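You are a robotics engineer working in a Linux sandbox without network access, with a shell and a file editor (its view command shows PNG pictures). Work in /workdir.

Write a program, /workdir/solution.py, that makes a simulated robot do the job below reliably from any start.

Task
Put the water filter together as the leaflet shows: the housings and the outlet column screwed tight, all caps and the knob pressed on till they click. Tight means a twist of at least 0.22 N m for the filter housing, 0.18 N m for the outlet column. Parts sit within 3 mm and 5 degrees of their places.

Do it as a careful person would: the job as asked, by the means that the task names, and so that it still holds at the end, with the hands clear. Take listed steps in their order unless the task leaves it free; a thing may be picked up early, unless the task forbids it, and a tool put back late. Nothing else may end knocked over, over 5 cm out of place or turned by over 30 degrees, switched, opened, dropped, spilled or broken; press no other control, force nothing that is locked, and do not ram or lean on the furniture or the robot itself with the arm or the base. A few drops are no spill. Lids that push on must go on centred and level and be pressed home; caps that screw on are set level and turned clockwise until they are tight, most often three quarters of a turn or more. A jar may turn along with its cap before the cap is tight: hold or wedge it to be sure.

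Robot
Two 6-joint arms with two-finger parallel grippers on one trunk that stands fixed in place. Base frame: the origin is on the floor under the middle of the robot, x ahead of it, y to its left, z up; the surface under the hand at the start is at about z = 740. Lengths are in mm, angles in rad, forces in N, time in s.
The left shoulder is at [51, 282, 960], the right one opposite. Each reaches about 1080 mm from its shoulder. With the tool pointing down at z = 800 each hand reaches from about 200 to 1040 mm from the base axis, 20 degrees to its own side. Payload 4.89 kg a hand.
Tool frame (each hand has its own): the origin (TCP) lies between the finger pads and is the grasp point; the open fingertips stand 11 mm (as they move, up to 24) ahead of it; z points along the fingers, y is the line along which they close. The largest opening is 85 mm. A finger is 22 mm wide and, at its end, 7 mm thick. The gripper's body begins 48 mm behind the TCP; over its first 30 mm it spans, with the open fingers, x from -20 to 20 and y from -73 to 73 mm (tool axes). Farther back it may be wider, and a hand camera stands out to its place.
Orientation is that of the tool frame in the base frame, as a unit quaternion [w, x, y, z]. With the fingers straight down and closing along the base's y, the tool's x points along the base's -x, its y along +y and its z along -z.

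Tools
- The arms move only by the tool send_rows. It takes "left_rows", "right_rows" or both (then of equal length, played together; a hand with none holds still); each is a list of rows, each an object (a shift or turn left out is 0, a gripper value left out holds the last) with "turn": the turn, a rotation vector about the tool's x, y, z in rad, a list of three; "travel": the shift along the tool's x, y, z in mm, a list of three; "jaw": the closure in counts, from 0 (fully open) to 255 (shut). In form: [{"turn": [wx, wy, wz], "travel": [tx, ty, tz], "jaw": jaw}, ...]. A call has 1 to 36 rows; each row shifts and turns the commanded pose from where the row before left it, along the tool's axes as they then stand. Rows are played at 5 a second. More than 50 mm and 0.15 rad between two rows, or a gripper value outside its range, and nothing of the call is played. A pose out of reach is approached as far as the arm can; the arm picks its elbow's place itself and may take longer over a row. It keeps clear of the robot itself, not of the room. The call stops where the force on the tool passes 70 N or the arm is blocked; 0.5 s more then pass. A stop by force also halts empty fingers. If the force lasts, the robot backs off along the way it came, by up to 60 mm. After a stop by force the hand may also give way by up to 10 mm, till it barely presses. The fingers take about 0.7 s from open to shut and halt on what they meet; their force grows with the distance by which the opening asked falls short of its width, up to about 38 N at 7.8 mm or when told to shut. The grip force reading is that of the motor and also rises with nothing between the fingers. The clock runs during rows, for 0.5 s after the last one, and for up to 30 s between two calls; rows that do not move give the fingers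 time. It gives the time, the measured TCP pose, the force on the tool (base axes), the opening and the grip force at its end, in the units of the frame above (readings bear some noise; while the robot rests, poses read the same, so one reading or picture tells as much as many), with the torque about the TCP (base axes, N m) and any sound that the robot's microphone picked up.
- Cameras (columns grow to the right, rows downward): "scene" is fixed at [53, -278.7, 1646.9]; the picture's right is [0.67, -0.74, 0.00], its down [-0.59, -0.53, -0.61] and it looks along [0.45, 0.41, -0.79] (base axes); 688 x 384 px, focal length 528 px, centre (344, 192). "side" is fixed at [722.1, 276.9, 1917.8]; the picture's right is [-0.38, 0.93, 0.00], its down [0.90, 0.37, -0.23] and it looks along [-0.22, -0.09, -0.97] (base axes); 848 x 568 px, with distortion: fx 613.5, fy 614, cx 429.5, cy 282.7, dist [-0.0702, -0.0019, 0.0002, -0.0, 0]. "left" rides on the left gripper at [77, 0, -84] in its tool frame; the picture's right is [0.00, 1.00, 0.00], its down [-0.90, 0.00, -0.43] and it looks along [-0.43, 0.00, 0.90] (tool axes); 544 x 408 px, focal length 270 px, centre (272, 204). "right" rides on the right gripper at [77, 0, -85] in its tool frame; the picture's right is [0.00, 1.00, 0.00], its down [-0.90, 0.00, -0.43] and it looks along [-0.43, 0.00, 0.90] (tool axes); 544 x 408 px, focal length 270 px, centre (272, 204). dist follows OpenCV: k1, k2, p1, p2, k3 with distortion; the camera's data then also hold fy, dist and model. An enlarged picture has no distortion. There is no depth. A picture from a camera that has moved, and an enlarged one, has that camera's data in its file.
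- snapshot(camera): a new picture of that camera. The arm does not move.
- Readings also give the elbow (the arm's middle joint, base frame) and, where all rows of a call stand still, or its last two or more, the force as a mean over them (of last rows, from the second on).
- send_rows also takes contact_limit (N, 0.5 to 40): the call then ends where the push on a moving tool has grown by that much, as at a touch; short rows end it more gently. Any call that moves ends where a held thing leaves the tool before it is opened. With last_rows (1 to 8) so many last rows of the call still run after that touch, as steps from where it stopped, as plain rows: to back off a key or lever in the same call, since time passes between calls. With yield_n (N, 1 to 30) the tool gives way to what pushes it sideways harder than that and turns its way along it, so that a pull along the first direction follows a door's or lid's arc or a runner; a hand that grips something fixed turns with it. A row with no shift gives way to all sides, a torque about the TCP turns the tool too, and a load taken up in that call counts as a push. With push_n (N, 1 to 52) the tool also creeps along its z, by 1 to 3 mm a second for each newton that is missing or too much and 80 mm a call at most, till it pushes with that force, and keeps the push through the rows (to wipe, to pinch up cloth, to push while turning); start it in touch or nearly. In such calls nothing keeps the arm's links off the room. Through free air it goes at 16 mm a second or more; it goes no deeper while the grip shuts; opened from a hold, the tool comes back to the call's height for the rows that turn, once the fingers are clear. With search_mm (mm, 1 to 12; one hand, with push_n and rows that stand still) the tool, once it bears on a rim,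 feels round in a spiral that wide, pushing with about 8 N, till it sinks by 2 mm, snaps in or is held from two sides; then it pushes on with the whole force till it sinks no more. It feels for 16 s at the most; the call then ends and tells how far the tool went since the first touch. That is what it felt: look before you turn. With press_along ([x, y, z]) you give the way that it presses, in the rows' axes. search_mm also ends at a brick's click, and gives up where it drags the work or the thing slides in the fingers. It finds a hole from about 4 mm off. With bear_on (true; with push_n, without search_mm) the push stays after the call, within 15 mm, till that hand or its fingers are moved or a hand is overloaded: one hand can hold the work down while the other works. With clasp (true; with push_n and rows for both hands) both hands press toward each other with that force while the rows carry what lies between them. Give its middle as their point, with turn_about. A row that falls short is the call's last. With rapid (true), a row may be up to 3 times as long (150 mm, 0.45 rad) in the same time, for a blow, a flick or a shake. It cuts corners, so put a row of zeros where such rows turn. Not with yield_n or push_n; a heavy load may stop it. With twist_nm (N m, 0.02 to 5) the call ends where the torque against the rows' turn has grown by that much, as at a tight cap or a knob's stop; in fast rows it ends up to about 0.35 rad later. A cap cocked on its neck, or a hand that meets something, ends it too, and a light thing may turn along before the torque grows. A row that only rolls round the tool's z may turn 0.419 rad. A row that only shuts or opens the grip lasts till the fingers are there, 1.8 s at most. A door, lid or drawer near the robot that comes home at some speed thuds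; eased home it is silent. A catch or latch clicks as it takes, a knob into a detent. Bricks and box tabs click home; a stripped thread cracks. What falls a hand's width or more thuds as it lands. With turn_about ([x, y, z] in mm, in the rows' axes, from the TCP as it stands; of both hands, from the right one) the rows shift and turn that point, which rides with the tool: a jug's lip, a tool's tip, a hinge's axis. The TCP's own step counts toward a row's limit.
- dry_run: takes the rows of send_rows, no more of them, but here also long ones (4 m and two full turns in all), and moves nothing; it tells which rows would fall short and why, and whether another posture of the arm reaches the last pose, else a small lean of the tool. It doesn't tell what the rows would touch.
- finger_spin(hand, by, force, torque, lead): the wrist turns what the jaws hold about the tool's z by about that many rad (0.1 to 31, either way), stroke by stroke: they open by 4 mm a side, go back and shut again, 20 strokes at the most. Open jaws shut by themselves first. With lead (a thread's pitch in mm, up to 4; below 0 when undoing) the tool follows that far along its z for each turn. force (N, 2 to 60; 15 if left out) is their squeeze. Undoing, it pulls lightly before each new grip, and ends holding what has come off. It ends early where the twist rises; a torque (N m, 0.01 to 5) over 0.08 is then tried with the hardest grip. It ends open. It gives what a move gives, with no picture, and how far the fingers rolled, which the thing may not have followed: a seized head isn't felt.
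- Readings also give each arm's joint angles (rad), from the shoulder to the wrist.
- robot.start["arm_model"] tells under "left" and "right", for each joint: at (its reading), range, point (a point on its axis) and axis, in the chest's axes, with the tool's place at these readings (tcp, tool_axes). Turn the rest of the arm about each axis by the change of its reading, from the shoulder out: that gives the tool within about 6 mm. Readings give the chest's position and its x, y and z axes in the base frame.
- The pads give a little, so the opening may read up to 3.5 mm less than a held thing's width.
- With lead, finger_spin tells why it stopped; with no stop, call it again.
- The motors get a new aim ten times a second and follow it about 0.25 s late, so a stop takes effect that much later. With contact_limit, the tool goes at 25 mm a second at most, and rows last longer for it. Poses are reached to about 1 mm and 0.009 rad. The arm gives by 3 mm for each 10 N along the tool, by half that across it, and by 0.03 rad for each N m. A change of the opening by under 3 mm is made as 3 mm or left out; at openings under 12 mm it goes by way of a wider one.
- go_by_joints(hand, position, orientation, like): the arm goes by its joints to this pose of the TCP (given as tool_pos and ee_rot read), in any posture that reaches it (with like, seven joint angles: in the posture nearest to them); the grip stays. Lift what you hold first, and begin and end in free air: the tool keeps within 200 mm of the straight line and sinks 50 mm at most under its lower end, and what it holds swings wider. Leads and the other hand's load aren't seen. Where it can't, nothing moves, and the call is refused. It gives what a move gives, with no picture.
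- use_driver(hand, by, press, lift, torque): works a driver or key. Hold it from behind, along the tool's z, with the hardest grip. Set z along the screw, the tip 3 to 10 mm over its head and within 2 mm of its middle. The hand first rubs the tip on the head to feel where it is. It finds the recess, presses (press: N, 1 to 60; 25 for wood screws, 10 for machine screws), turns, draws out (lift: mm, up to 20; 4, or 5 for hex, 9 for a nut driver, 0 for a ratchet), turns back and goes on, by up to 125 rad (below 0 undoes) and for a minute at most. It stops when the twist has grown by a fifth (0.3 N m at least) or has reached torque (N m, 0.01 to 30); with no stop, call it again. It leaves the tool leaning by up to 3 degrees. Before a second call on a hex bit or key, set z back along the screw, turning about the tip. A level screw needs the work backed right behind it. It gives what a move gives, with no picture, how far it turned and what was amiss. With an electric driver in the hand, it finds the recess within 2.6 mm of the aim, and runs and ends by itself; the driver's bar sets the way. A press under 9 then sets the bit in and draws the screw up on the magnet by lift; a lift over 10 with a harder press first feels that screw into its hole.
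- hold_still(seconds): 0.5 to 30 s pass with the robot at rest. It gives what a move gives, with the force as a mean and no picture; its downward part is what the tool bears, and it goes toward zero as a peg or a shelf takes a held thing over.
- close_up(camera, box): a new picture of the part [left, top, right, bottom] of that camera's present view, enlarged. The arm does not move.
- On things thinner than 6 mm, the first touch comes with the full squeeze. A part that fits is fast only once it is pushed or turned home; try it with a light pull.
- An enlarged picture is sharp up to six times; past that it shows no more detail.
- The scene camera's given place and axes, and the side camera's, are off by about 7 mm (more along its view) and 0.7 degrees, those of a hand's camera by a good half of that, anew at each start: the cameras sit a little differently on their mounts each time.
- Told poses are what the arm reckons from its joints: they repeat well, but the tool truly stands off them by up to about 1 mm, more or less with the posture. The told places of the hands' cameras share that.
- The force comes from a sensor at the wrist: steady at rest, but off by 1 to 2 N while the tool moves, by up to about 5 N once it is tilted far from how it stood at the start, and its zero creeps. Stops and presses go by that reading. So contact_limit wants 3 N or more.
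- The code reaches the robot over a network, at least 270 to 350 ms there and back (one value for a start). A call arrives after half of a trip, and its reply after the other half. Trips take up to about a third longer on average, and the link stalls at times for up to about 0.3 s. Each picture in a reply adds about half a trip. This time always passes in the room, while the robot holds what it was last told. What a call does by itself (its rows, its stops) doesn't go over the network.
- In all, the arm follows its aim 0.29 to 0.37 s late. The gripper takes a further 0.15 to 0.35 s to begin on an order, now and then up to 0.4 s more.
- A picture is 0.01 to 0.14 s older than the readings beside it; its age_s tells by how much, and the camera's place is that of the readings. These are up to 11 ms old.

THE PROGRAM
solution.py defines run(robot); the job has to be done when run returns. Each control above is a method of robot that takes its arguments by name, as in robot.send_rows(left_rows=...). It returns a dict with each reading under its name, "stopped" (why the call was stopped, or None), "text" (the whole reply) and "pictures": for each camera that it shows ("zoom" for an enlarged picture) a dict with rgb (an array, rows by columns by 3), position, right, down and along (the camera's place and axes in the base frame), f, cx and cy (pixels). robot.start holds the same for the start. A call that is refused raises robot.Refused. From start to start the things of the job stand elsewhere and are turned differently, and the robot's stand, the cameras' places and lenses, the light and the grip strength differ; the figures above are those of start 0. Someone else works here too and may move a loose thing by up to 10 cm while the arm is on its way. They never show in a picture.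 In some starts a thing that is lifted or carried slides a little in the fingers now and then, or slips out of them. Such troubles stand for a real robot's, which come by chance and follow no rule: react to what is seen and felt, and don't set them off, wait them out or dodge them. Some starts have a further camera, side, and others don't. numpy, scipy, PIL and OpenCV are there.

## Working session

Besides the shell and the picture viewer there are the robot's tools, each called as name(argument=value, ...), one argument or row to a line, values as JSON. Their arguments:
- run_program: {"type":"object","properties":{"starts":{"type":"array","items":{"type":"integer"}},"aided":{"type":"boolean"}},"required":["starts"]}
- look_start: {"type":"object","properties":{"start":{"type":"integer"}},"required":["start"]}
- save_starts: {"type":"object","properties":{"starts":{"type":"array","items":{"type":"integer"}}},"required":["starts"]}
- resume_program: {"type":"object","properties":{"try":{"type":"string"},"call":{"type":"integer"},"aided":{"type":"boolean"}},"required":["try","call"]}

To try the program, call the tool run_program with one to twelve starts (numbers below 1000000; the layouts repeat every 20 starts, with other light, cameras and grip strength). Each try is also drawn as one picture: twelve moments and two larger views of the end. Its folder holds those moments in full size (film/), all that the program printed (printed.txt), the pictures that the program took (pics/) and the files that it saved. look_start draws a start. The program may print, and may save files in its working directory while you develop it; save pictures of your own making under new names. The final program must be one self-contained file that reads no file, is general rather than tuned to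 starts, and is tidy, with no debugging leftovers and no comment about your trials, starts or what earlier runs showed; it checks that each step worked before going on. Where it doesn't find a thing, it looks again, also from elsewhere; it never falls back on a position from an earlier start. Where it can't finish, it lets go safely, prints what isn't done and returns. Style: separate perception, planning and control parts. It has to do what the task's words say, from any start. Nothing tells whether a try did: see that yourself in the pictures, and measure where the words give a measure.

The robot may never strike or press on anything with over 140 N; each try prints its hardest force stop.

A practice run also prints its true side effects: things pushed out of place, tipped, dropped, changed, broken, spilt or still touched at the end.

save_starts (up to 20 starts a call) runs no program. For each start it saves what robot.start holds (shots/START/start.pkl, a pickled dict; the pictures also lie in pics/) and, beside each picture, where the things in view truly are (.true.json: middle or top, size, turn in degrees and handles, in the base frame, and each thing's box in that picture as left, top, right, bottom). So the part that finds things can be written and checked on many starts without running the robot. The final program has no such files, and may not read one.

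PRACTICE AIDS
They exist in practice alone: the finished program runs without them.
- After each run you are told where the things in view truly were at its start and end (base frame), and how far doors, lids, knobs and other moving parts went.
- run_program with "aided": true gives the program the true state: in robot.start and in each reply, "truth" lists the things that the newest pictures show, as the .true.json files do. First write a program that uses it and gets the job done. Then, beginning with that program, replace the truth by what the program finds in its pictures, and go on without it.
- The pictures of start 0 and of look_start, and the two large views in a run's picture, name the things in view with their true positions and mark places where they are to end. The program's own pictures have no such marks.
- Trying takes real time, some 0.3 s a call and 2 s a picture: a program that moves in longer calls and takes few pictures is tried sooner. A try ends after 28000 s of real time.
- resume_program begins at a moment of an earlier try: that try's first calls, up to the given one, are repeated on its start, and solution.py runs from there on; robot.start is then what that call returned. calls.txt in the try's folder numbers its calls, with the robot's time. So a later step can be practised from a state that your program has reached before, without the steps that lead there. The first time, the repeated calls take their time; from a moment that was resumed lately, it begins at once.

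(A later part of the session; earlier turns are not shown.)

run_program(
  starts=[80,81,82,83,84,85,86,87,88,89,90,93],
)

```text
start 80: the program ran to its end; ended at 1442 s after 536 calls; force stops 0; side effects: none; picture: runs/042_start80/film.png
truly, at the start (base frame, mm): filter base middle [601.0, 201.0, 764.0], turned -93.0 degrees; housing seal middle [423.0, 315.0, 758.0], turned -91.0 degrees; riser pipe middle [580.0, -19.0, 798.0], turned -97.0 degrees; sediment cartridge middle [500.0, 402.0, 776.0], turned -151.0 degrees; housing seal middle [422.0, 227.0, 758.0], turned -91.0 degrees; riser pipe middle [625.0, -25.0, 798.0], turned -97.0 degrees; carbon cartridge middle [377.0, 402.0, 776.0], turned -26.0 degrees; housing seal middle [421.0, 139.0, 758.0], turned -91.0 degrees; riser pipe middle [669.0, -30.0, 798.0], turned -97.0 degrees; resin cartridge middle [655.0, 647.0, 776.0], turned 54.0 degrees; outlet washer middle [421.0, 72.0, 758.0], turned -91.0 degrees; filter spout middle [836.0, -128.0, 760.0], turned 60.0 degrees; retainer cap middle [695.0, 91.0, 748.0], turned -136.0 degrees; filter housing middle [408.0, 516.0, 769.0], turned -53.0 degrees; retainer cap middle [484.0, -5.0, 748.0], turned 131.0 degrees; filter housing middle [563.0, 621.0, 769.0], turned -74.0 degrees
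truly, at the end (base frame, mm): filter base middle [601.0, 200.0, 764.0], turned -93.0 degrees; housing seal middle [601.0, 215.0, 774.0], turned -103.0 degrees; riser pipe middle [605.0, 300.0, 824.0], turned -68.0 degrees; sediment cartridge middle [606.0, 301.0, 825.0], turned -166.0 degrees; housing seal middle [597.0, 128.0, 774.0], turned -101.0 degrees; riser pipe middle [601.0, 214.0, 824.0], turned -67.0 degrees; carbon cartridge middle [602.0, 214.0, 825.0], turned -42.0 degrees; housing seal middle [605.0, 301.0, 774.0], turned -75.0 degrees; riser pipe middle [598.0, 129.0, 824.0], turned -80.0 degrees; resin cartridge middle [598.0, 129.0, 825.0], turned -51.0 degrees; outlet washer middle [594.0, 55.0, 774.0], turned 23.0 degrees; filter spout middle [556.0, 57.0, 912.0], turned -92.0 degrees; retainer cap middle [598.0, 129.0, 870.0], turned -165.0 degrees; filter housing middle [601.0, 214.0, 834.0], turned -145.0 degrees; retainer cap middle [601.0, 214.0, 870.0], turned 150.0 degrees; filter housing middle [598.0, 129.0, 834.0], turned 158.0 degrees
Trying again: the retainer cap is not where it was.
The filter is put together.
calls 536 clock 1441.4 real 3322

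start 81: the program ran to its end; ended at 1263 s after 505 calls; force stops 0; side effects: none; picture: runs/042_start81/film.png
truly, at the start (base frame, mm): filter base middle [582.0, 200.0, 764.0], turned -86.0 degrees; housing seal middle [440.0, 261.0, 758.0], turned -103.0 degrees; riser pipe middle [526.0, -22.0, 798.0], turned -100.0 degrees; housing seal middle [420.0, 175.0, 758.0], turned -103.0 degrees; riser pipe middle [571.0, -29.0, 798.0], turned -100.0 degrees; carbon cartridge middle [662.0, 631.0, 776.0], turned 62.0 degrees; housing seal middle [400.0, 90.0, 758.0], turned -103.0 degrees; riser pipe middle [615.0, -36.0, 798.0], turned -100.0 degrees; resin cartridge middle [470.0, 656.0, 776.0], turned -80.0 degrees; outlet washer middle [384.0, 24.0, 758.0], turned -103.0 degrees; filter spout middle [526.0, -95.0, 760.0], turned -86.0 degrees; retainer cap middle [648.0, -226.0, 748.0], turned 49.0 degrees; filter housing middle [539.0, 482.0, 769.0], turned 102.0 degrees; retainer cap middle [764.0, -119.0, 748.0], turned 106.0 degrees; filter housing middle [422.0, 430.0, 769.0], turned 13.0 degrees; retainer cap middle [425.0, -205.0, 748.0], turned 48.0 degrees
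truly, at the end (base frame, mm): filter base middle [581.0, 200.0, 764.0], turned -86.0 degrees; housing seal middle [575.0, 301.0, 774.0], turned -106.0 degrees; riser pipe middle [580.0, 214.0, 824.0], turned -84.0 degrees; sediment cartridge middle [575.0, 300.0, 825.0], turned -137.0 degrees; housing seal middle [580.0, 215.0, 774.0], turned -87.0 degrees; riser pipe middle [575.0, 300.0, 824.0], turned -68.0 degrees; carbon cartridge middle [581.0, 214.0, 825.0], turned 92.0 degrees; housing seal middle [586.0, 129.0, 774.0], turned -87.0 degrees; riser pipe middle [586.0, 129.0, 824.0], turned -84.0 degrees; resin cartridge middle [586.0, 128.0, 825.0], turned -140.0 degrees; outlet washer middle [591.0, 56.0, 774.0], turned 28.0 degrees; filter spout middle [526.0, -95.0, 760.0], turned -86.0 degrees; retainer cap middle [580.0, 214.0, 870.0], turned 49.0 degrees; filter housing middle [575.0, 300.0, 834.0], turned -162.0 degrees; retainer cap middle [575.0, 300.0, 870.0], turned 136.0 degrees; filter housing middle [580.0, 214.0, 834.0], turned -175.0 degrees
Trying again: the housing has slipped out.
Trying again: the outlet washer has slid in the fingers.
Trying again: the outlet washer is not where it was.
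Trying again: the right arm did not get there: the way is barred.
Trying again: the right arm did not get there: the way is barred.
Trying again: the right arm did not get there: the way is barred.
Trying again: the right arm did not get there: the way is barred.
Trying again: the right arm did not get there: the way is barred.
Trying again: the right arm did not get there: the way is barred.
Trying again: the right arm did not get there: the way is barred.
Trying again: the right arm did not get there: the way is barred.
Trying again: the right arm did not get there: the way is barred.
Trying again: the right arm did not get there: the way is barred.
Stopped: the outlet washer could not be fitted. Not fitted: outlet washer, outlet column, spout, knob.
calls 505 clock 1262.5 real 2818

start 82: the program ran to its end; ended at 1626 s after 606 calls; force stops 0; side effects: none; picture: runs/042_start82/film.png
truly, at the start (base frame, mm): filter base middle [613.0, 153.0, 764.0], turned 81.0 degrees; housing seal middle [471.0, 264.0, 758.0], turned -91.0 degrees; riser pipe middle [542.0, -101.0, 798.0], turned -79.0 degrees; sediment cartridge middle [390.0, 210.0, 776.0], turned 65.0 degrees; housing seal middle [470.0, 176.0, 758.0], turned -91.0 degrees; riser pipe middle [586.0, -92.0, 798.0], turned -79.0 degrees; carbon cartridge middle [381.0, 299.0, 776.0], turned -51.0 degrees; housing seal middle [468.0, 88.0, 758.0], turned -91.0 degrees; riser pipe middle [630.0, -84.0, 798.0], turned -79.0 degrees; resin cartridge middle [708.0, 441.0, 776.0], turned 7.0 degrees; outlet washer middle [467.0, 21.0, 758.0], turned -91.0 degrees; filter spout middle [646.0, -202.0, 760.0], turned -99.0 degrees; retainer cap middle [461.0, -49.0, 748.0],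 turned -71.0 degrees; filter housing middle [452.0, 423.0, 769.0], turned -54.0 degrees; retainer cap middle [394.0, -167.0, 748.0], turned 125.0 degrees; filter housing middle [408.0, 561.0, 769.0], turned -9.0 degrees
truly, at the end (base frame, mm): filter base middle [607.0, 152.0, 764.0], turned 80.0 degrees; housing seal middle [589.0, 54.0, 774.0], turned -109.0 degrees; riser pipe middle [619.0, 223.0, 824.0], turned -50.0 degrees; sediment cartridge middle [589.0, 54.0, 825.0], turned 63.0 degrees; housing seal middle [619.0, 223.0, 774.0], turned -78.0 degrees; riser pipe middle [604.0, 138.0, 824.0], turned -60.0 degrees; carbon cartridge middle [603.0, 139.0, 825.0], turned -66.0 degrees; housing seal middle [604.0, 139.0, 774.0], turned -110.0 degrees; riser pipe middle [589.0, 54.0, 824.0], turned -64.0 degrees; resin cartridge middle [619.0, 223.0, 825.0], turned -12.0 degrees; outlet washer middle [632.0, 296.0, 774.0], turned -103.0 degrees; filter spout middle [670.0, 288.0, 912.0], turned 80.0 degrees; retainer cap middle [619.0, 223.0, 870.0], turned -11.0 degrees; filter housing middle [589.0, 54.0, 834.0], turned 167.0 degrees; retainer cap middle [604.0, 138.0, 870.0], turned 163.0 degrees; filter housing middle [619.0, 223.0, 834.0], turned -176.0 degrees
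Trying again: the housing has slid in the fingers.
Trying again: the outlet washer has slipped out.
The filter is put together.
calls 606 clock 1625.5 real 3737

start 83: the program ran to its end; ended at 1541 s after 568 calls; force stops 0; side effects: none; picture: runs/042_start83/film.png
truly, at the start (base frame, mm): filter base middle [600.0, 159.0, 764.0], turned -83.0 degrees; housing seal middle [421.0, 337.0, 758.0], turned -80.0 degrees; riser pipe middle [527.0, -69.0, 798.0], turned -103.0 degrees; sediment cartridge middle [335.0, 109.0, 776.0], turned 39.0 degrees; housing seal middle [436.0, 251.0, 758.0], turned -80.0 degrees; riser pipe middle [571.0, -79.0, 798.0], turned -103.0 degrees; carbon cartridge middle [569.0, 451.0, 776.0], turned 149.0 degrees; housing seal middle [452.0, 164.0, 758.0], turned -80.0 degrees; riser pipe middle [614.0, -89.0, 798.0], turned -103.0 degrees; resin cartridge middle [439.0, 592.0, 776.0], turned -26.0 degrees; outlet washer middle [464.0, 98.0, 758.0], turned -80.0 degrees; filter spout middle [401.0, -20.0, 760.0], turned 58.0 degrees; retainer cap middle [488.0, -163.0, 748.0], turned -48.0 degrees; filter housing middle [450.0, 476.0, 769.0], turned -174.0 degrees; retainer cap middle [429.0, -121.0, 748.0], turned -107.0 degrees; filter housing middle [632.0, 601.0, 769.0], turned -34.0 degrees
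truly, at the end (base frame, mm): filter base middle [599.0, 159.0, 764.0], turned -83.0 degrees; housing seal middle [609.0, 87.0, 774.0], turned -110.0 degrees; riser pipe middle [609.0, 87.0, 824.0], turned -89.0 degrees; sediment cartridge middle [587.0, 259.0, 825.0], turned 69.0 degrees; housing seal middle [587.0, 258.0, 774.0], turned -95.0 degrees; riser pipe middle [598.0, 173.0, 824.0], turned -87.0 degrees; carbon cartridge middle [598.0, 173.0, 825.0], turned 120.0 degrees; housing seal middle [597.0, 173.0, 774.0], turned -73.0 degrees; riser pipe middle [587.0, 258.0, 824.0], turned -73.0 degrees; resin cartridge middle [608.0, 87.0, 825.0], turned -86.0 degrees; outlet washer middle [618.0, 15.0, 774.0], turned 24.0 degrees; filter spout middle [579.0, 10.0, 912.0], turned -82.0 degrees; retainer cap middle [598.0, 173.0, 870.0], turned -31.0 degrees; filter housing middle [598.0, 173.0, 834.0], turned 145.0 degrees; retainer cap middle [587.0, 258.0, 870.0], turned -62.0 degrees; filter housing middle [609.0, 87.0, 834.0], turned 156.0 degrees
Trying again: the fingers missed the retainer cap.
The filter is put together.
calls 568 clock 1541.1 real 3408

start 84: the program ran to its end; ended at 1479 s after 542 calls; force stops 0; side effects: none; picture: runs/042_start84/film.png
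truly, at the start (base frame, mm): filter base middle [493.0, 196.0, 764.0], turned -89.0 degrees; housing seal middle [300.0, 339.0, 758.0], turned -89.0 degrees; riser pipe middle [437.0, -31.0, 798.0], turned -90.0 degrees; sediment cartridge middle [219.0, 355.0, 776.0], turned 19.0 degrees; housing seal middle [302.0, 251.0, 758.0], turned -89.0 degrees; riser pipe middle [482.0, -30.0, 798.0], turned -90.0 degrees; carbon cartridge middle [281.0, 561.0, 776.0], turned -177.0 degrees; housing seal middle [304.0, 163.0, 758.0], turned -89.0 degrees; riser pipe middle [527.0, -30.0, 798.0], turned -90.0 degrees; resin cartridge middle [210.0, 281.0, 776.0], turned -179.0 degrees; outlet washer middle [306.0, 96.0, 758.0], turned -89.0 degrees; filter spout middle [377.0, -89.0, 760.0], turned -94.0 degrees; retainer cap middle [470.0, -179.0, 748.0], turned 14.0 degrees; filter housing middle [455.0, 644.0, 769.0], turned -104.0 degrees; retainer cap middle [388.0, -175.0, 748.0], turned -105.0 degrees; filter housing middle [330.0, 488.0, 769.0], turned 175.0 degrees
truly, at the end (base frame, mm): filter base middle [493.0, 196.0, 764.0], turned -89.0 degrees; housing seal middle [493.0, 124.0, 774.0], turned -12.0 degrees; riser pipe middle [493.0, 124.0, 824.0], turned -71.0 degrees; sediment cartridge middle [492.0, 297.0, 825.0], turned 33.0 degrees; housing seal middle [492.0, 211.0, 774.0], turned 1.0 degrees; riser pipe middle [493.0, 210.0, 824.0], turned -74.0 degrees; carbon cartridge middle [492.0, 211.0, 825.0], turned 121.0 degrees; housing seal middle [491.0, 296.0, 774.0], turned -74.0 degrees; riser pipe middle [492.0, 296.0, 824.0], turned -56.0 degrees; resin cartridge middle [494.0, 125.0, 825.0], turned -164.0 degrees; outlet washer middle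 [494.0, 51.0, 774.0], turned 19.0 degrees; filter spout middle [455.0, 51.0, 912.0], turned -90.0 degrees; retainer cap middle [493.0, 124.0, 870.0], turned 150.0 degrees; filter housing middle [493.0, 124.0, 834.0], turned -36.0 degrees; retainer cap middle [493.0, 210.0, 870.0], turned 30.0 degrees; filter housing middle [492.0, 210.0, 834.0], turned -152.0 degrees
Trying again: the carbon cartridge is not where it was.
The filter is put together.
calls 542 clock 1478.4 real 3496

start 85: the program ran to its end; ended at 1255 s after 491 calls; force stops 0; side effects: none; picture: runs/042_start85/film.png
truly, at the start (base frame, mm): filter base middle [517.0, 57.0, 764.0], turned -95.0 degrees; housing seal middle [376.0, 205.0, 758.0], turned -89.0 degrees; riser pipe middle [467.0, -214.0, 798.0], turned -86.0 degrees; sediment cartridge middle [296.0, 225.0, 776.0], turned 124.0 degrees; housing seal middle [377.0, 117.0, 758.0], turned -89.0 degrees; riser pipe middle [512.0, -211.0, 798.0], turned -86.0 degrees; carbon cartridge middle [420.0, 435.0, 776.0], turned -33.0 degrees; housing seal middle [378.0, 29.0, 758.0], turned -89.0 degrees; riser pipe middle [557.0, -207.0, 798.0], turned -86.0 degrees; resin cartridge middle [605.0, 338.0, 776.0], turned 21.0 degrees; outlet washer middle [379.0, -38.0, 758.0], turned -89.0 degrees; filter spout middle [342.0, -180.0, 760.0], turned -169.0 degrees; retainer cap middle [345.0, -295.0, 748.0], turned -64.0 degrees; filter housing middle [459.0, 322.0, 769.0], turned 10.0 degrees; retainer cap middle [467.0, -336.0, 748.0], turned -167.0 degrees; filter housing middle [520.0, 472.0, 769.0], turned 109.0 degrees
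truly, at the end (base frame, mm): filter base middle [517.0, 57.0, 764.0], turned -94.0 degrees; housing seal middle [519.0, 71.0, 774.0], turned -89.0 degrees; riser pipe middle [518.0, 71.0, 824.0], turned -72.0 degrees; sediment cartridge middle [525.0, 156.0, 825.0], turned 124.0 degrees; housing seal middle [525.0, 157.0, 774.0], turned -72.0 degrees; riser pipe middle [525.0, 156.0, 824.0], turned -54.0 degrees; carbon cartridge middle [519.0, 71.0, 825.0], turned -93.0 degrees; housing seal middle [512.0, -15.0, 774.0], turned -90.0 degrees; riser pipe middle [511.0, -15.0, 824.0], turned -70.0 degrees; resin cartridge middle [511.0, -15.0, 825.0], turned -9.0 degrees; outlet washer middle [505.0, -88.0, 774.0], turned 25.0 degrees; filter spout middle [342.0, -180.0, 760.0], turned -169.0 degrees; retainer cap middle [518.0, 71.0, 870.0], turned -35.0 degrees; filter housing middle [525.0, 156.0, 834.0], turned 166.0 degrees; retainer cap middle [511.0, -15.0, 870.0], turned -63.0 degrees; filter housing middle [511.0, -15.0, 834.0], turned -53.0 degrees
Trying again: the housing is not where it was.
Trying again: the outlet washer has slid in the fingers.
Trying again: the outlet washer is not where it was.
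Trying again: the right arm did not get there: the way is barred.
Trying again: the right arm did not get there: the way is barred.
Trying again: the right arm did not get there: the way is barred.
Trying again: the right arm did not get there: the way is barred.
Trying again: the right arm did not get there: the way is barred.
Trying again: the right arm did not get there: the way is barred.
Trying again: the right arm did not get there: the way is barred.
Trying again: the right arm did not get there: the way is barred.
Trying again: the right arm did not get there: the way is barred.
Trying again: the right arm did not get there: the way is barred.
Stopped: the outlet washer could not be fitted. Not fitted: outlet washer, outlet column, spout, knob.
calls 491 clock 1254.8 real 2904

start 86: the program ran to its end; ended at 1190 s after 469 calls; force stops 0; side effects: none; picture: runs/042_start86/film.png
truly, at the start (base frame, mm): filter base middle [516.0, 246.0, 764.0], turned -90.0 degrees; housing seal middle [412.0, 369.0, 758.0], turned -89.0 degrees; riser pipe middle [463.0, -40.0, 798.0], turned -60.0 degrees; sediment cartridge middle [485.0, 624.0, 776.0], turned 175.0 degrees; housing seal middle [413.0, 281.0, 758.0], turned -89.0 degrees; riser pipe middle [502.0, -18.0, 798.0], turned -60.0 degrees; carbon cartridge middle [381.0, 483.0, 776.0], turned 165.0 degrees; housing seal middle [414.0, 193.0, 758.0], turned -89.0 degrees; riser pipe middle [542.0, 5.0, 798.0], turned -60.0 degrees; resin cartridge middle [455.0, 485.0, 776.0], turned -94.0 degrees; outlet washer middle [415.0, 126.0, 758.0], turned -89.0 degrees; filter spout middle [362.0, -148.0, 760.0], turned 172.0 degrees; retainer cap middle [341.0, 73.0, 748.0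], turned 28.0 degrees; filter housing middle [377.0, 622.0, 769.0], turned -69.0 degrees; retainer cap middle [453.0, -148.0, 748.0], turned -80.0 degrees; filter housing middle [322.0, 382.0, 769.0], turned 85.0 degrees
truly, at the end (base frame, mm): filter base middle [516.0, 246.0, 764.0], turned -90.0 degrees; housing seal middle [516.0, 260.0, 774.0], turned -107.0 degrees; riser pipe middle [516.0, 174.0, 824.0], turned -46.0 degrees; sediment cartridge middle [516.0, 346.0, 825.0], turned 145.0 degrees; housing seal middle [517.0, 345.0, 774.0], turned -90.0 degrees; riser pipe middle [516.0, 260.0, 824.0], turned -45.0 degrees; carbon cartridge middle [516.0, 261.0, 825.0], turned 135.0 degrees; housing seal middle [517.0, 174.0, 774.0], turned -89.0 degrees; riser pipe middle [516.0, 346.0, 824.0], turned -16.0 degrees; resin cartridge middle [516.0, 174.0, 825.0], turned -139.0 degrees; outlet washer middle [517.0, 101.0, 774.0], turned 20.0 degrees; filter spout middle [362.0, -148.0, 760.0], turned 172.0 degrees; retainer cap middle [516.0, 174.0, 870.0], turned 28.0 degrees; filter housing middle [516.0, 174.0, 834.0], turned -154.0 degrees; retainer cap middle [516.0, 346.0, 870.0], turned -21.0 degrees; filter housing middle [516.0, 346.0, 834.0], turned -128.0 degrees
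Trying again: the outlet washer has slid in the fingers.
Trying again: the outlet washer is not where it was.
Trying again: the right arm did not get there: the way is barred.
Trying again: the right arm did not get there: the way is barred.
Trying again: the right arm did not get there: the way is barred.
Trying again: the right arm did not get there: the way is barred.
Trying again: the right arm did not get there: the way is barred.
Trying again: the right arm did not get there: the way is barred.
Trying again: the right arm did not get there: the way is barred.
Trying again: the right arm did not get there: the way is barred.
Trying again: the right arm did not get there: the way is barred.
Trying again: the right arm did not get there: the way is barred.
Stopped: the outlet washer could not be fitted. Not fitted: outlet washer, outlet column, spout, knob.
calls 469 clock 1189.5 real 2714

start 87: the program ran to its end; ended at 1239 s after 480 calls; force stops 0; side effects: none; picture: runs/042_start87/film.png
truly, at the start (base frame, mm): filter base middle [450.0, 237.0, 764.0], turned -82.0 degrees; housing seal middle [294.0, 373.0, 758.0], turned -84.0 degrees; riser pipe middle [444.0, -2.0, 798.0], turned -82.0 degrees; sediment cartridge middle [636.0, 508.0, 776.0], turned 21.0 degrees; housing seal middle [303.0, 285.0, 758.0], turned -84.0 degrees; riser pipe middle [489.0, 4.0, 798.0], turned -82.0 degrees; carbon cartridge middle [194.0, 273.0, 776.0], turned -28.0 degrees; housing seal middle [312.0, 198.0, 758.0], turned -84.0 degrees; riser pipe middle [534.0, 10.0, 798.0], turned -82.0 degrees; resin cartridge middle [329.0, 486.0, 776.0], turned -10.0 degrees; outlet washer middle [319.0, 131.0, 758.0], turned -84.0 degrees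; filter spout middle [450.0, -169.0, 760.0], turned 75.0 degrees; retainer cap middle [286.0, 59.0, 748.0], turned -103.0 degrees; filter housing middle [484.0, 495.0, 769.0], turned -148.0 degrees; retainer cap middle [334.0, -130.0, 748.0], turned 114.0 degrees; filter housing middle [291.0, 570.0, 769.0], turned 165.0 degrees
truly, at the end (base frame, mm): filter base middle [450.0, 237.0, 764.0], turned -82.0 degrees; housing seal middle [461.0, 165.0, 774.0], turned -73.0 degrees; riser pipe middle [448.0, 251.0, 824.0], turned -52.0 degrees; sediment cartridge middle [437.0, 337.0, 825.0], turned 22.0 degrees; housing seal middle [448.0, 251.0, 774.0], turned 8.0 degrees; riser pipe middle [437.0, 336.0, 824.0], turned -37.0 degrees; carbon cartridge middle [449.0, 251.0, 825.0], turned -14.0 degrees; housing seal middle [436.0, 336.0, 774.0], turned -70.0 degrees; riser pipe middle [461.0, 166.0, 824.0], turned -53.0 degrees; resin cartridge middle [460.0, 166.0, 825.0], turned -70.0 degrees; outlet washer middle [471.0, 94.0, 774.0], turned 27.0 degrees; filter spout middle [450.0, -169.0, 760.0], turned 75.0 degrees; retainer cap middle [461.0, 166.0, 870.0], turned -47.0 degrees; filter housing middle [436.0, 336.0, 834.0], turned -4.0 degrees; retainer cap middle [448.0, 251.0, 870.0], turned 159.0 degrees; filter housing middle [448.0, 251.0, 834.0], turned -155.0 degrees
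Trying again: the left arm did not get there: the way is barred.
Trying again: the left arm did not get there: the way is barred.
Trying again: the left arm did not get there: the way is barred.
Trying again: the left arm did not get there: the way is barred.
Trying again: the left arm did not get there: the way is barred.
Trying again: the left arm did not get there: the way is barred.
Trying again: the left arm did not get there: the way is barred.
Trying again: the left arm did not get there: the way is barred.
Trying again: the left arm did not get there: the way is barred.
Trying again: the left arm did not get there: the way is barred.
Trying again: the left arm did not get there: the way is barred.
Trying again: the left arm did not get there: the way is barred.
Stopped: the outlet washer could not be fitted. Not fitted: outlet washer, outlet column, spout, knob.
calls 480 clock 1239.0 real 2917

start 88: the program ran to its end; ended at 1728 s after 632 calls; force stops 0; side effects: none; picture: runs/042_start88/film.png
truly, at the start (base frame, mm): filter base middle [553.0, 139.0, 764.0], turned -92.0 degrees; housing seal middle [319.0, 240.0, 758.0], turned -87.0 degrees; riser pipe middle [413.0, -158.0, 798.0], turned -63.0 degrees; sediment cartridge middle [589.0, 459.0, 776.0], turned -162.0 degrees; housing seal middle [323.0, 152.0, 758.0], turned -87.0 degrees; riser pipe middle [453.0, -137.0, 798.0], turned -63.0 degrees; carbon cartridge middle [712.0, 434.0, 776.0], turned 101.0 degrees; housing seal middle [328.0, 64.0, 758.0], turned -87.0 degrees; riser pipe middle [493.0, -116.0, 798.0], turned -63.0 degrees; resin cartridge middle [425.0, 180.0, 776.0], turned -1.0 degrees; outlet washer middle [331.0, -3.0, 758.0], turned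 -87.0 degrees; filter spout middle [698.0, -187.0, 760.0], turned -60.0 degrees; retainer cap middle [332.0, -218.0, 748.0], turned 9.0 degrees; filter housing middle [347.0, 516.0, 769.0], turned -45.0 degrees; retainer cap middle [272.0, -200.0, 748.0], turned -35.0 degrees; filter housing middle [490.0, 399.0, 769.0], turned -108.0 degrees
truly, at the end (base frame, mm): filter base middle [553.0, 138.0, 764.0], turned -92.0 degrees; housing seal middle [551.0, 66.0, 774.0], turned -58.0 degrees; riser pipe middle [551.0, 66.0, 824.0], turned -48.0 degrees; sediment cartridge middle [556.0, 237.0, 825.0], turned -175.0 degrees; housing seal middle [553.0, 151.0, 774.0], turned -90.0 degrees; riser pipe middle [554.0, 152.0, 824.0], turned -64.0 degrees; carbon cartridge middle [554.0, 152.0, 825.0], turned 10.0 degrees; housing seal middle [556.0, 238.0, 774.0], turned -57.0 degrees; riser pipe middle [556.0, 238.0, 824.0], turned -30.0 degrees; resin cartridge middle [551.0, 66.0, 825.0], turned -16.0 degrees; outlet washer middle [549.0, -8.0, 774.0], turned 35.0 degrees; filter spout middle [510.0, -7.0, 912.0], turned -90.0 degrees; retainer cap middle [556.0, 238.0, 870.0], turned 72.0 degrees; filter housing middle [551.0, 66.0, 834.0], turned -162.0 degrees; retainer cap middle [554.0, 152.0, 870.0], turned 24.0 degrees; filter housing middle [556.0, 238.0, 834.0], turned -7.0 degrees
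Trying again: the fingers missed the retainer cap.
Trying again: the outlet washer has slid in the fingers.
Trying again: the spout is out of reach.
The filter is put together.
calls 632 clock 1727.8 real 3861

start 89: the program ran to its end; ended at 1423 s after 523 calls; force stops 0; side effects: none; picture: runs/042_start89/film.png
truly, at the start (base frame, mm): filter base middle [598.0, 265.0, 764.0], turned -89.0 degrees; housing seal middle [489.0, 432.0, 758.0], turned -91.0 degrees; riser pipe middle [589.0, 35.0, 798.0], turned -89.0 degrees; sediment cartridge middle [483.0, 571.0, 776.0], turned 169.0 degrees; housing seal middle [488.0, 344.0, 758.0], turned -91.0 degrees; riser pipe middle [634.0, 36.0, 798.0], turned -89.0 degrees; carbon cartridge middle [570.0, 500.0, 776.0], turned -136.0 degrees; housing seal middle [487.0, 256.0, 758.0], turned -91.0 degrees; riser pipe middle [679.0, 36.0, 798.0], turned -89.0 degrees; resin cartridge middle [644.0, 536.0, 776.0], turned 135.0 degrees; outlet washer middle [486.0, 190.0, 758.0], turned -91.0 degrees; filter spout middle [703.0, -127.0, 760.0], turned 106.0 degrees; retainer cap middle [496.0, -156.0, 748.0], turned 144.0 degrees; filter housing middle [383.0, 712.0, 769.0], turned -3.0 degrees; retainer cap middle [372.0, 320.0, 748.0], turned -87.0 degrees; filter housing middle [380.0, 470.0, 769.0], turned 120.0 degrees
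truly, at the end (base frame, mm): filter base middle [598.0, 265.0, 764.0], turned -89.0 degrees; housing seal middle [600.0, 194.0, 774.0], turned 0.0 degrees; riser pipe middle [596.0, 365.0, 824.0], turned -44.0 degrees; sediment cartridge middle [597.0, 365.0, 825.0], turned 153.0 degrees; housing seal middle [598.0, 279.0, 774.0], turned -174.0 degrees; riser pipe middle [600.0, 193.0, 824.0], turned -90.0 degrees; carbon cartridge middle [598.0, 280.0, 825.0], turned -165.0 degrees; housing seal middle [597.0, 365.0, 774.0], turned 1.0 degrees; riser pipe middle [598.0, 279.0, 824.0], turned -74.0 degrees; resin cartridge middle [601.0, 193.0, 825.0], turned 90.0 degrees; outlet washer middle [601.0, 120.0, 774.0], turned 25.0 degrees; filter spout middle [563.0, 120.0, 912.0], turned -90.0 degrees; retainer cap middle [600.0, 193.0, 870.0], turned -156.0 degrees; filter housing middle [600.0, 193.0, 834.0], turned -178.0 degrees; retainer cap middle [598.0, 279.0, 870.0], turned -87.0 degrees; filter housing middle [596.0, 365.0, 834.0], turned -145.0 degrees
The filter is put together.
calls 523 clock 1422.4 real 3262

start 90: the program ran to its end; ended at 1470 s after 547 calls; force stops 0; side effects: none; picture: runs/042_start90/film.png
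truly, at the start (base frame, mm): filter base middle [526.0, 249.0, 764.0], turned -99.0 degrees; housing seal middle [365.0, 305.0, 758.0], turned -93.0 degrees; riser pipe middle [439.0, -27.0, 798.0], turned -93.0 degrees; sediment cartridge middle [641.0, 530.0, 776.0], turned 169.0 degrees; housing seal middle [361.0, 217.0, 758.0], turned -93.0 degrees; riser pipe middle [484.0, -29.0, 798.0], turned -93.0 degrees; carbon cartridge middle [309.0, 396.0, 776.0], turned -169.0 degrees; housing seal middle [356.0, 129.0, 758.0], turned -93.0 degrees; riser pipe middle [529.0, -31.0, 798.0], turned -93.0 degrees; resin cartridge middle [414.0, 693.0, 776.0], turned -72.0 degrees; outlet washer middle [353.0, 63.0, 758.0], turned -93.0 degrees; filter spout middle [477.0, -97.0, 760.0], turned -100.0 degrees; retainer cap middle [334.0, -31.0, 748.0], turned 96.0 degrees; filter housing middle [292.0, 565.0, 769.0], turned -86.0 degrees; retainer cap middle [725.0, -114.0, 748.0], turned -101.0 degrees; filter housing middle [469.0, 533.0, 769.0], turned -55.0 degrees
truly, at the end (base frame, mm): filter base middle [526.0, 249.0, 764.0], turned -99.0 degrees; housing seal middle [528.0, 264.0, 774.0], turned -97.0 degrees; riser pipe middle [515.0, 178.0, 824.0], turned -77.0 degrees; sediment cartridge middle [541.0, 348.0, 825.0], turned 153.0 degrees; housing seal middle [541.0, 348.0, 774.0], turned -66.0 degrees; riser pipe middle [528.0, 263.0, 824.0], turned -63.0 degrees; carbon cartridge middle [527.0, 263.0, 825.0], turned 175.0 degrees; housing seal middle [515.0, 179.0, 774.0], turned -96.0 degrees; riser pipe middle [541.0, 348.0, 824.0], turned -45.0 degrees; resin cartridge middle [515.0, 178.0, 825.0], turned -162.0 degrees; outlet washer middle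 [503.0, 106.0, 774.0], turned 7.0 degrees; filter spout middle [465.0, 112.0, 912.0], turned -99.0 degrees; retainer cap middle [541.0, 348.0, 870.0], turned 157.0 degrees; filter housing middle [528.0, 263.0, 834.0], turned 3.0 degrees; retainer cap middle [515.0, 178.0, 870.0], turned -70.0 degrees; filter housing middle [541.0, 348.0, 834.0], turned -138.0 degrees
Trying again: the inlet cap is not where it was.
The filter is put together.
calls 547 clock 1469.5 real 3560

start 93: the program ran to its end; ended at 1633 s after 608 calls; force stops 0; side effects: none; picture: runs/042_start93/film.png
truly, at the start (base frame, mm): filter base middle [462.0, 242.0, 764.0], turned -80.0 degrees; housing seal middle [309.0, 323.0, 758.0], turned -88.0 degrees; riser pipe middle [406.0, 9.0, 798.0], turned -99.0 degrees; sediment cartridge middle [214.0, 282.0, 776.0], turned 120.0 degrees; housing seal middle [312.0, 235.0, 758.0], turned -88.0 degrees; riser pipe middle [451.0, 2.0, 798.0], turned -99.0 degrees; carbon cartridge middle [231.0, 352.0, 776.0], turned 10.0 degrees; housing seal middle [314.0, 147.0, 758.0], turned -88.0 degrees; riser pipe middle [495.0, -5.0, 798.0], turned -99.0 degrees; resin cartridge middle [263.0, 466.0, 776.0], turned 78.0 degrees; outlet washer middle [316.0, 80.0, 758.0], turned -88.0 degrees; filter spout middle [366.0, -154.0, 760.0], turned -167.0 degrees; retainer cap middle [252.0, -64.0, 748.0], turned -137.0 degrees; filter housing middle [235.0, 575.0, 769.0], turned -22.0 degrees; retainer cap middle [310.0, -48.0, 748.0], turned -179.0 degrees; filter housing middle [381.0, 599.0, 769.0], turned -164.0 degrees
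truly, at the end (base frame, mm): filter base middle [461.0, 243.0, 764.0], turned -80.0 degrees; housing seal middle [473.0, 171.0, 774.0], turned -12.0 degrees; riser pipe middle [473.0, 172.0, 824.0], turned -83.0 degrees; sediment cartridge middle [443.0, 341.0, 825.0], turned -180.0 degrees; housing seal middle [457.0, 256.0, 774.0], turned -33.0 degrees; riser pipe middle [458.0, 256.0, 824.0], turned -68.0 degrees; carbon cartridge middle [459.0, 256.0, 825.0], turned 26.0 degrees; housing seal middle [443.0, 341.0, 774.0], turned -58.0 degrees; riser pipe middle [443.0, 341.0, 824.0], turned -54.0 degrees; resin cartridge middle [473.0, 172.0, 825.0], turned 33.0 degrees; outlet washer middle [486.0, 101.0, 774.0], turned -51.0 degrees; filter spout middle [448.0, 93.0, 912.0], turned -80.0 degrees; retainer cap middle [473.0, 172.0, 870.0], turned -90.0 degrees; filter housing middle [473.0, 172.0, 834.0], turned -126.0 degrees; retainer cap middle [458.0, 256.0, 870.0], turned -148.0 degrees; filter housing middle [458.0, 256.0, 834.0], turned -133.0 degrees
Trying again: the housing has slipped out.
Trying again: the outlet washer has slipped out.
The filter is put together.
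calls 608 clock 1632.5 real 3563
```

```bash
cd /workdir && for s in 86 87; do echo "=== $s"; awk '/STEP 16/{p=1} p' runs/042_start$s/log.txt | cut -c1-230 | head -40; done
```

```text
=== 86
c422 t1086 ==== STEP 16 outlet washer real 2508 cpu 74 rss 445
c422 t1086 outlet washer 146.0 left  [414. 126. 778.] -60/-0 48.0 -> [516. 101. 794.] 60/-0 cost 0.3 real 2509
c424 t1092    sight v066 [413.82 126.18 755.64] d [-0.35 -0.15  0.12] dyaw -0.0 sup 0.98 scale 1.005
c430 t1102    take True 24.4
c432 t1106    held  v067 d [-0.23  0.48  0.68] turn [-0.51 -1.88  0.  ] sup 0.83 scale 0.972
c433 t1106    guide v068 d [-0.65  0.07  0.25] alone [0. 0. 0.] sup 0.65 scale 1.006
c441 t1119       send_rows {'contact_limit': 7.0} {'stopped': 'touch'} [515.7, 100.2, 809.6] F [0.7, -0.7, 0.3] open 26.4
c441 t1119    insert False foot 46.9 rest 43.0
c444 t1127    held  v069 d [ 1.35 -0.    1.19] turn [-0.05  0.95  0.  ] sup 0.13 scale 0.998
c444 t1127 PRINT Trying again: the outlet washer has slid in the fingers.
c445 t1127    held  v070 d [  2.81  -6.6  -16.96] turn [0.69 0.23 0.04] sup 0.19 scale 0.866
c447 t1134    held  v071 d [0.91 1.34 0.82] turn [-0.29  0.76 -0.  ] sup 0.04 scale 1.009
c449 t1139       send_rows {'contact_limit': 5.0} {'stopped': 'touch'} [610.8, -95.0, 763.8] F [0.7, -1.0, 0.0] open 26.4
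c451 t1143 outlet washer 146.0 left  [611. -95. 764.] -30/0 48.0 -> [515. 101. 796.] 60/-0 cost 0.4 real 2604
c453 t1145    sight v072 [ 611.25 -107.44  740.03] d [  0.67 -12.77   0.03] dyaw -0.0 sup 0.03 scale 1.001
c453 t1145 PRINT Trying again: the outlet washer is not where it was.
c460 t1158    guesses outlet washer [516, 103, 773]/166:0.69 [491, -297, 759]/39:0.22 [484, -238, 801]/45:0.14 [566, -358, 759]/152:0.10
c467 t1180    inspect v073 3 [516, 102, 775]/0:0.79 rest [516, 102, 774]/0:0.79
c468 t1185    take_over
c469 t1190 PRINT Trying again: the right arm did not get there: the way is barred.
c469 t1190 PRINT Trying again: the right arm did not get there: the way is barred.
c469 t1190 PRINT Trying again: the right arm did not get there: the way is barred.
c469 t1190 PRINT Trying again: the right arm did not get there: the way is barred.
c469 t1190 PRINT Trying again: the right arm did not get there: the way is barred.
c469 t1190 PRINT Trying again: the right arm did not get there: the way is barred.
c469 t1190 PRINT Trying again: the right arm did not get there: the way is barred.
c469 t1190 PRINT Trying again: the right arm did not get there: the way is barred.
c469 t1190 PRINT Trying again: the right arm did not get there: the way is barred.
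c469 t1190 PRINT Trying again: the right arm did not get there: the way is barred.
c469 t1190 PRINT Stopped: the outlet washer could not be fitted. Not fitted: outlet washer, outlet column, spout, knob.
c469 t1190 Traceback (most recent call last):
  File "solution.py", line 2652, in run
    job.do(steps[0])
    ~~~~~~^^^^^^^^^^
  File "solution.py", line 2754, in _do_logged
    _do(s, step)
    ~~~^^^^^^^^^
  File "solution.py", line 2635, in do
    raise NoWay(f"the {step.kind.name} could not be fitted")
<run_path>.NoWay: the outlet washer could not be fitted
=== 87
c439 t1145 ==== STEP 16 outlet washer real 2681 cpu 81 rss 431
c439 t1145 outlet washer 146.0 left  [321. 130. 779.] -60/0 48.0 -> [471.  91. 794.] 60/0 cost 0.3 real 2681
c441 t1151    sight v067 [319.44 131.12 756.07] d [-1.53  0.76  0.03] dyaw 0.0 sup 0.98 scale 1.001
c448 t1163    take True 25.9
c450 t1170    held  v068 d [ 1.2  -0.63  0.91] turn [ 0.39  0.83 -0.  ] sup 0.75 scale 1.017
c451 t1170    guide v069 d [-0.32  0.47  0.24] alone [0. 0. 0.] sup 0.69 scale 1.006
c459 t1183       send_rows {'contact_limit': 7.0} {'stopped': 'touch'} [471.2, 92.3, 806.3] F [1.3, 0.1, -1.3] open 28.1
c459 t1183    insert True foot 42.7 rest 43.0
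c463 t1189    seated v070 d [-0.19  0.65 11.66] turn [  7.34 -31.4  168.44] sup 0.96 scale 0.999
c465 t1202       send_rows {'contact_limit': 5.0} {'stopped': 'touch'} [467.8, 109.8, 811.7] F [1.3, -0.6, -1.4] open 0.0
c466 t1204       send_rows {'push_n': 14.0} {} [468.2, 111.7, 803.5] F [0.9, 5.7, 13.9] open 0.0
c468 t1207       send_rows {'contact_limit': 5.0} {'stopped': 'touch'} [468.1, 110.8, 804.4] F [1.2, -0.2, 0.2] open 0.0
c469 t1209    press 3.3 14.0 draw 0.0 
c471 t1211    seated v071 d [0.91 0.36 3.98] turn [ 0.91 -1.82 -0.01] sup 0.44 scale 1.000
c475 t1223       send_rows {'contact_limit': 5.0} {'stopped': 'touch'} [488.6, 85.7, 801.1] F [1.4, -0.3, -0.1] open 0.0
c476 t1226       send_rows {'push_n': 14.0} {} [488.6, 85.7, 801.0] F [-1.2, 1.4, 12.2] open 0.0
c478 t1229       send_rows {'contact_limit': 5.0} {'stopped': 'touch'} [488.4, 85.6, 801.1] F [1.3, 0.1, -0.7] open 0.0
c479 t1230    press -0.0 14.0 draw 0.0 
c480 t1239 PRINT Trying again: the left arm did not get there: the way is barred.
c480 t1239 PRINT Trying again: the left arm did not get there: the way is barred.
c480 t1239 PRINT Trying again: the left arm did not get there: the way is barred.
c480 t1239 PRINT Trying again: the left arm did not get there: the way is barred.
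c480 t1239 PRINT Trying again: the left arm did not get there: the way is barred.
c480 t1239 PRINT Trying again: the left arm did not get there: the way is barred.
c480 t1239 PRINT Trying again: the left arm did not get there: the way is barred.
c480 t1239 PRINT Trying again: the left arm did not get there: the way is barred.
c480 t1239 PRINT Trying again: the left arm did not get there: the way is barred.
c480 t1239 PRINT Trying again: the left arm did not get there: the way is barred.
c480 t1239 PRINT Trying again: the left arm did not get there: the way is barred.
c480 t1239 PRINT Trying again: the left arm did not get there: the way is barred.
c480 t1239 PRINT Stopped: the outlet washer could not be fitted. Not fitted: outlet washer, outlet column, spout, knob.
c480 t1239 Traceback (most recent call last):
  File "solution.py", line 2652, in run
    job.do(steps[0])
    ~~~~~~^^^^^^^^^^
  File "solution.py", line 2754, in _do_logged
    _do(s, step)
    ~~~^^^^^^^^^
  File "solution.py", line 2635, in do
    raise NoWay(f"the {step.kind.name} could not be fitted")
```

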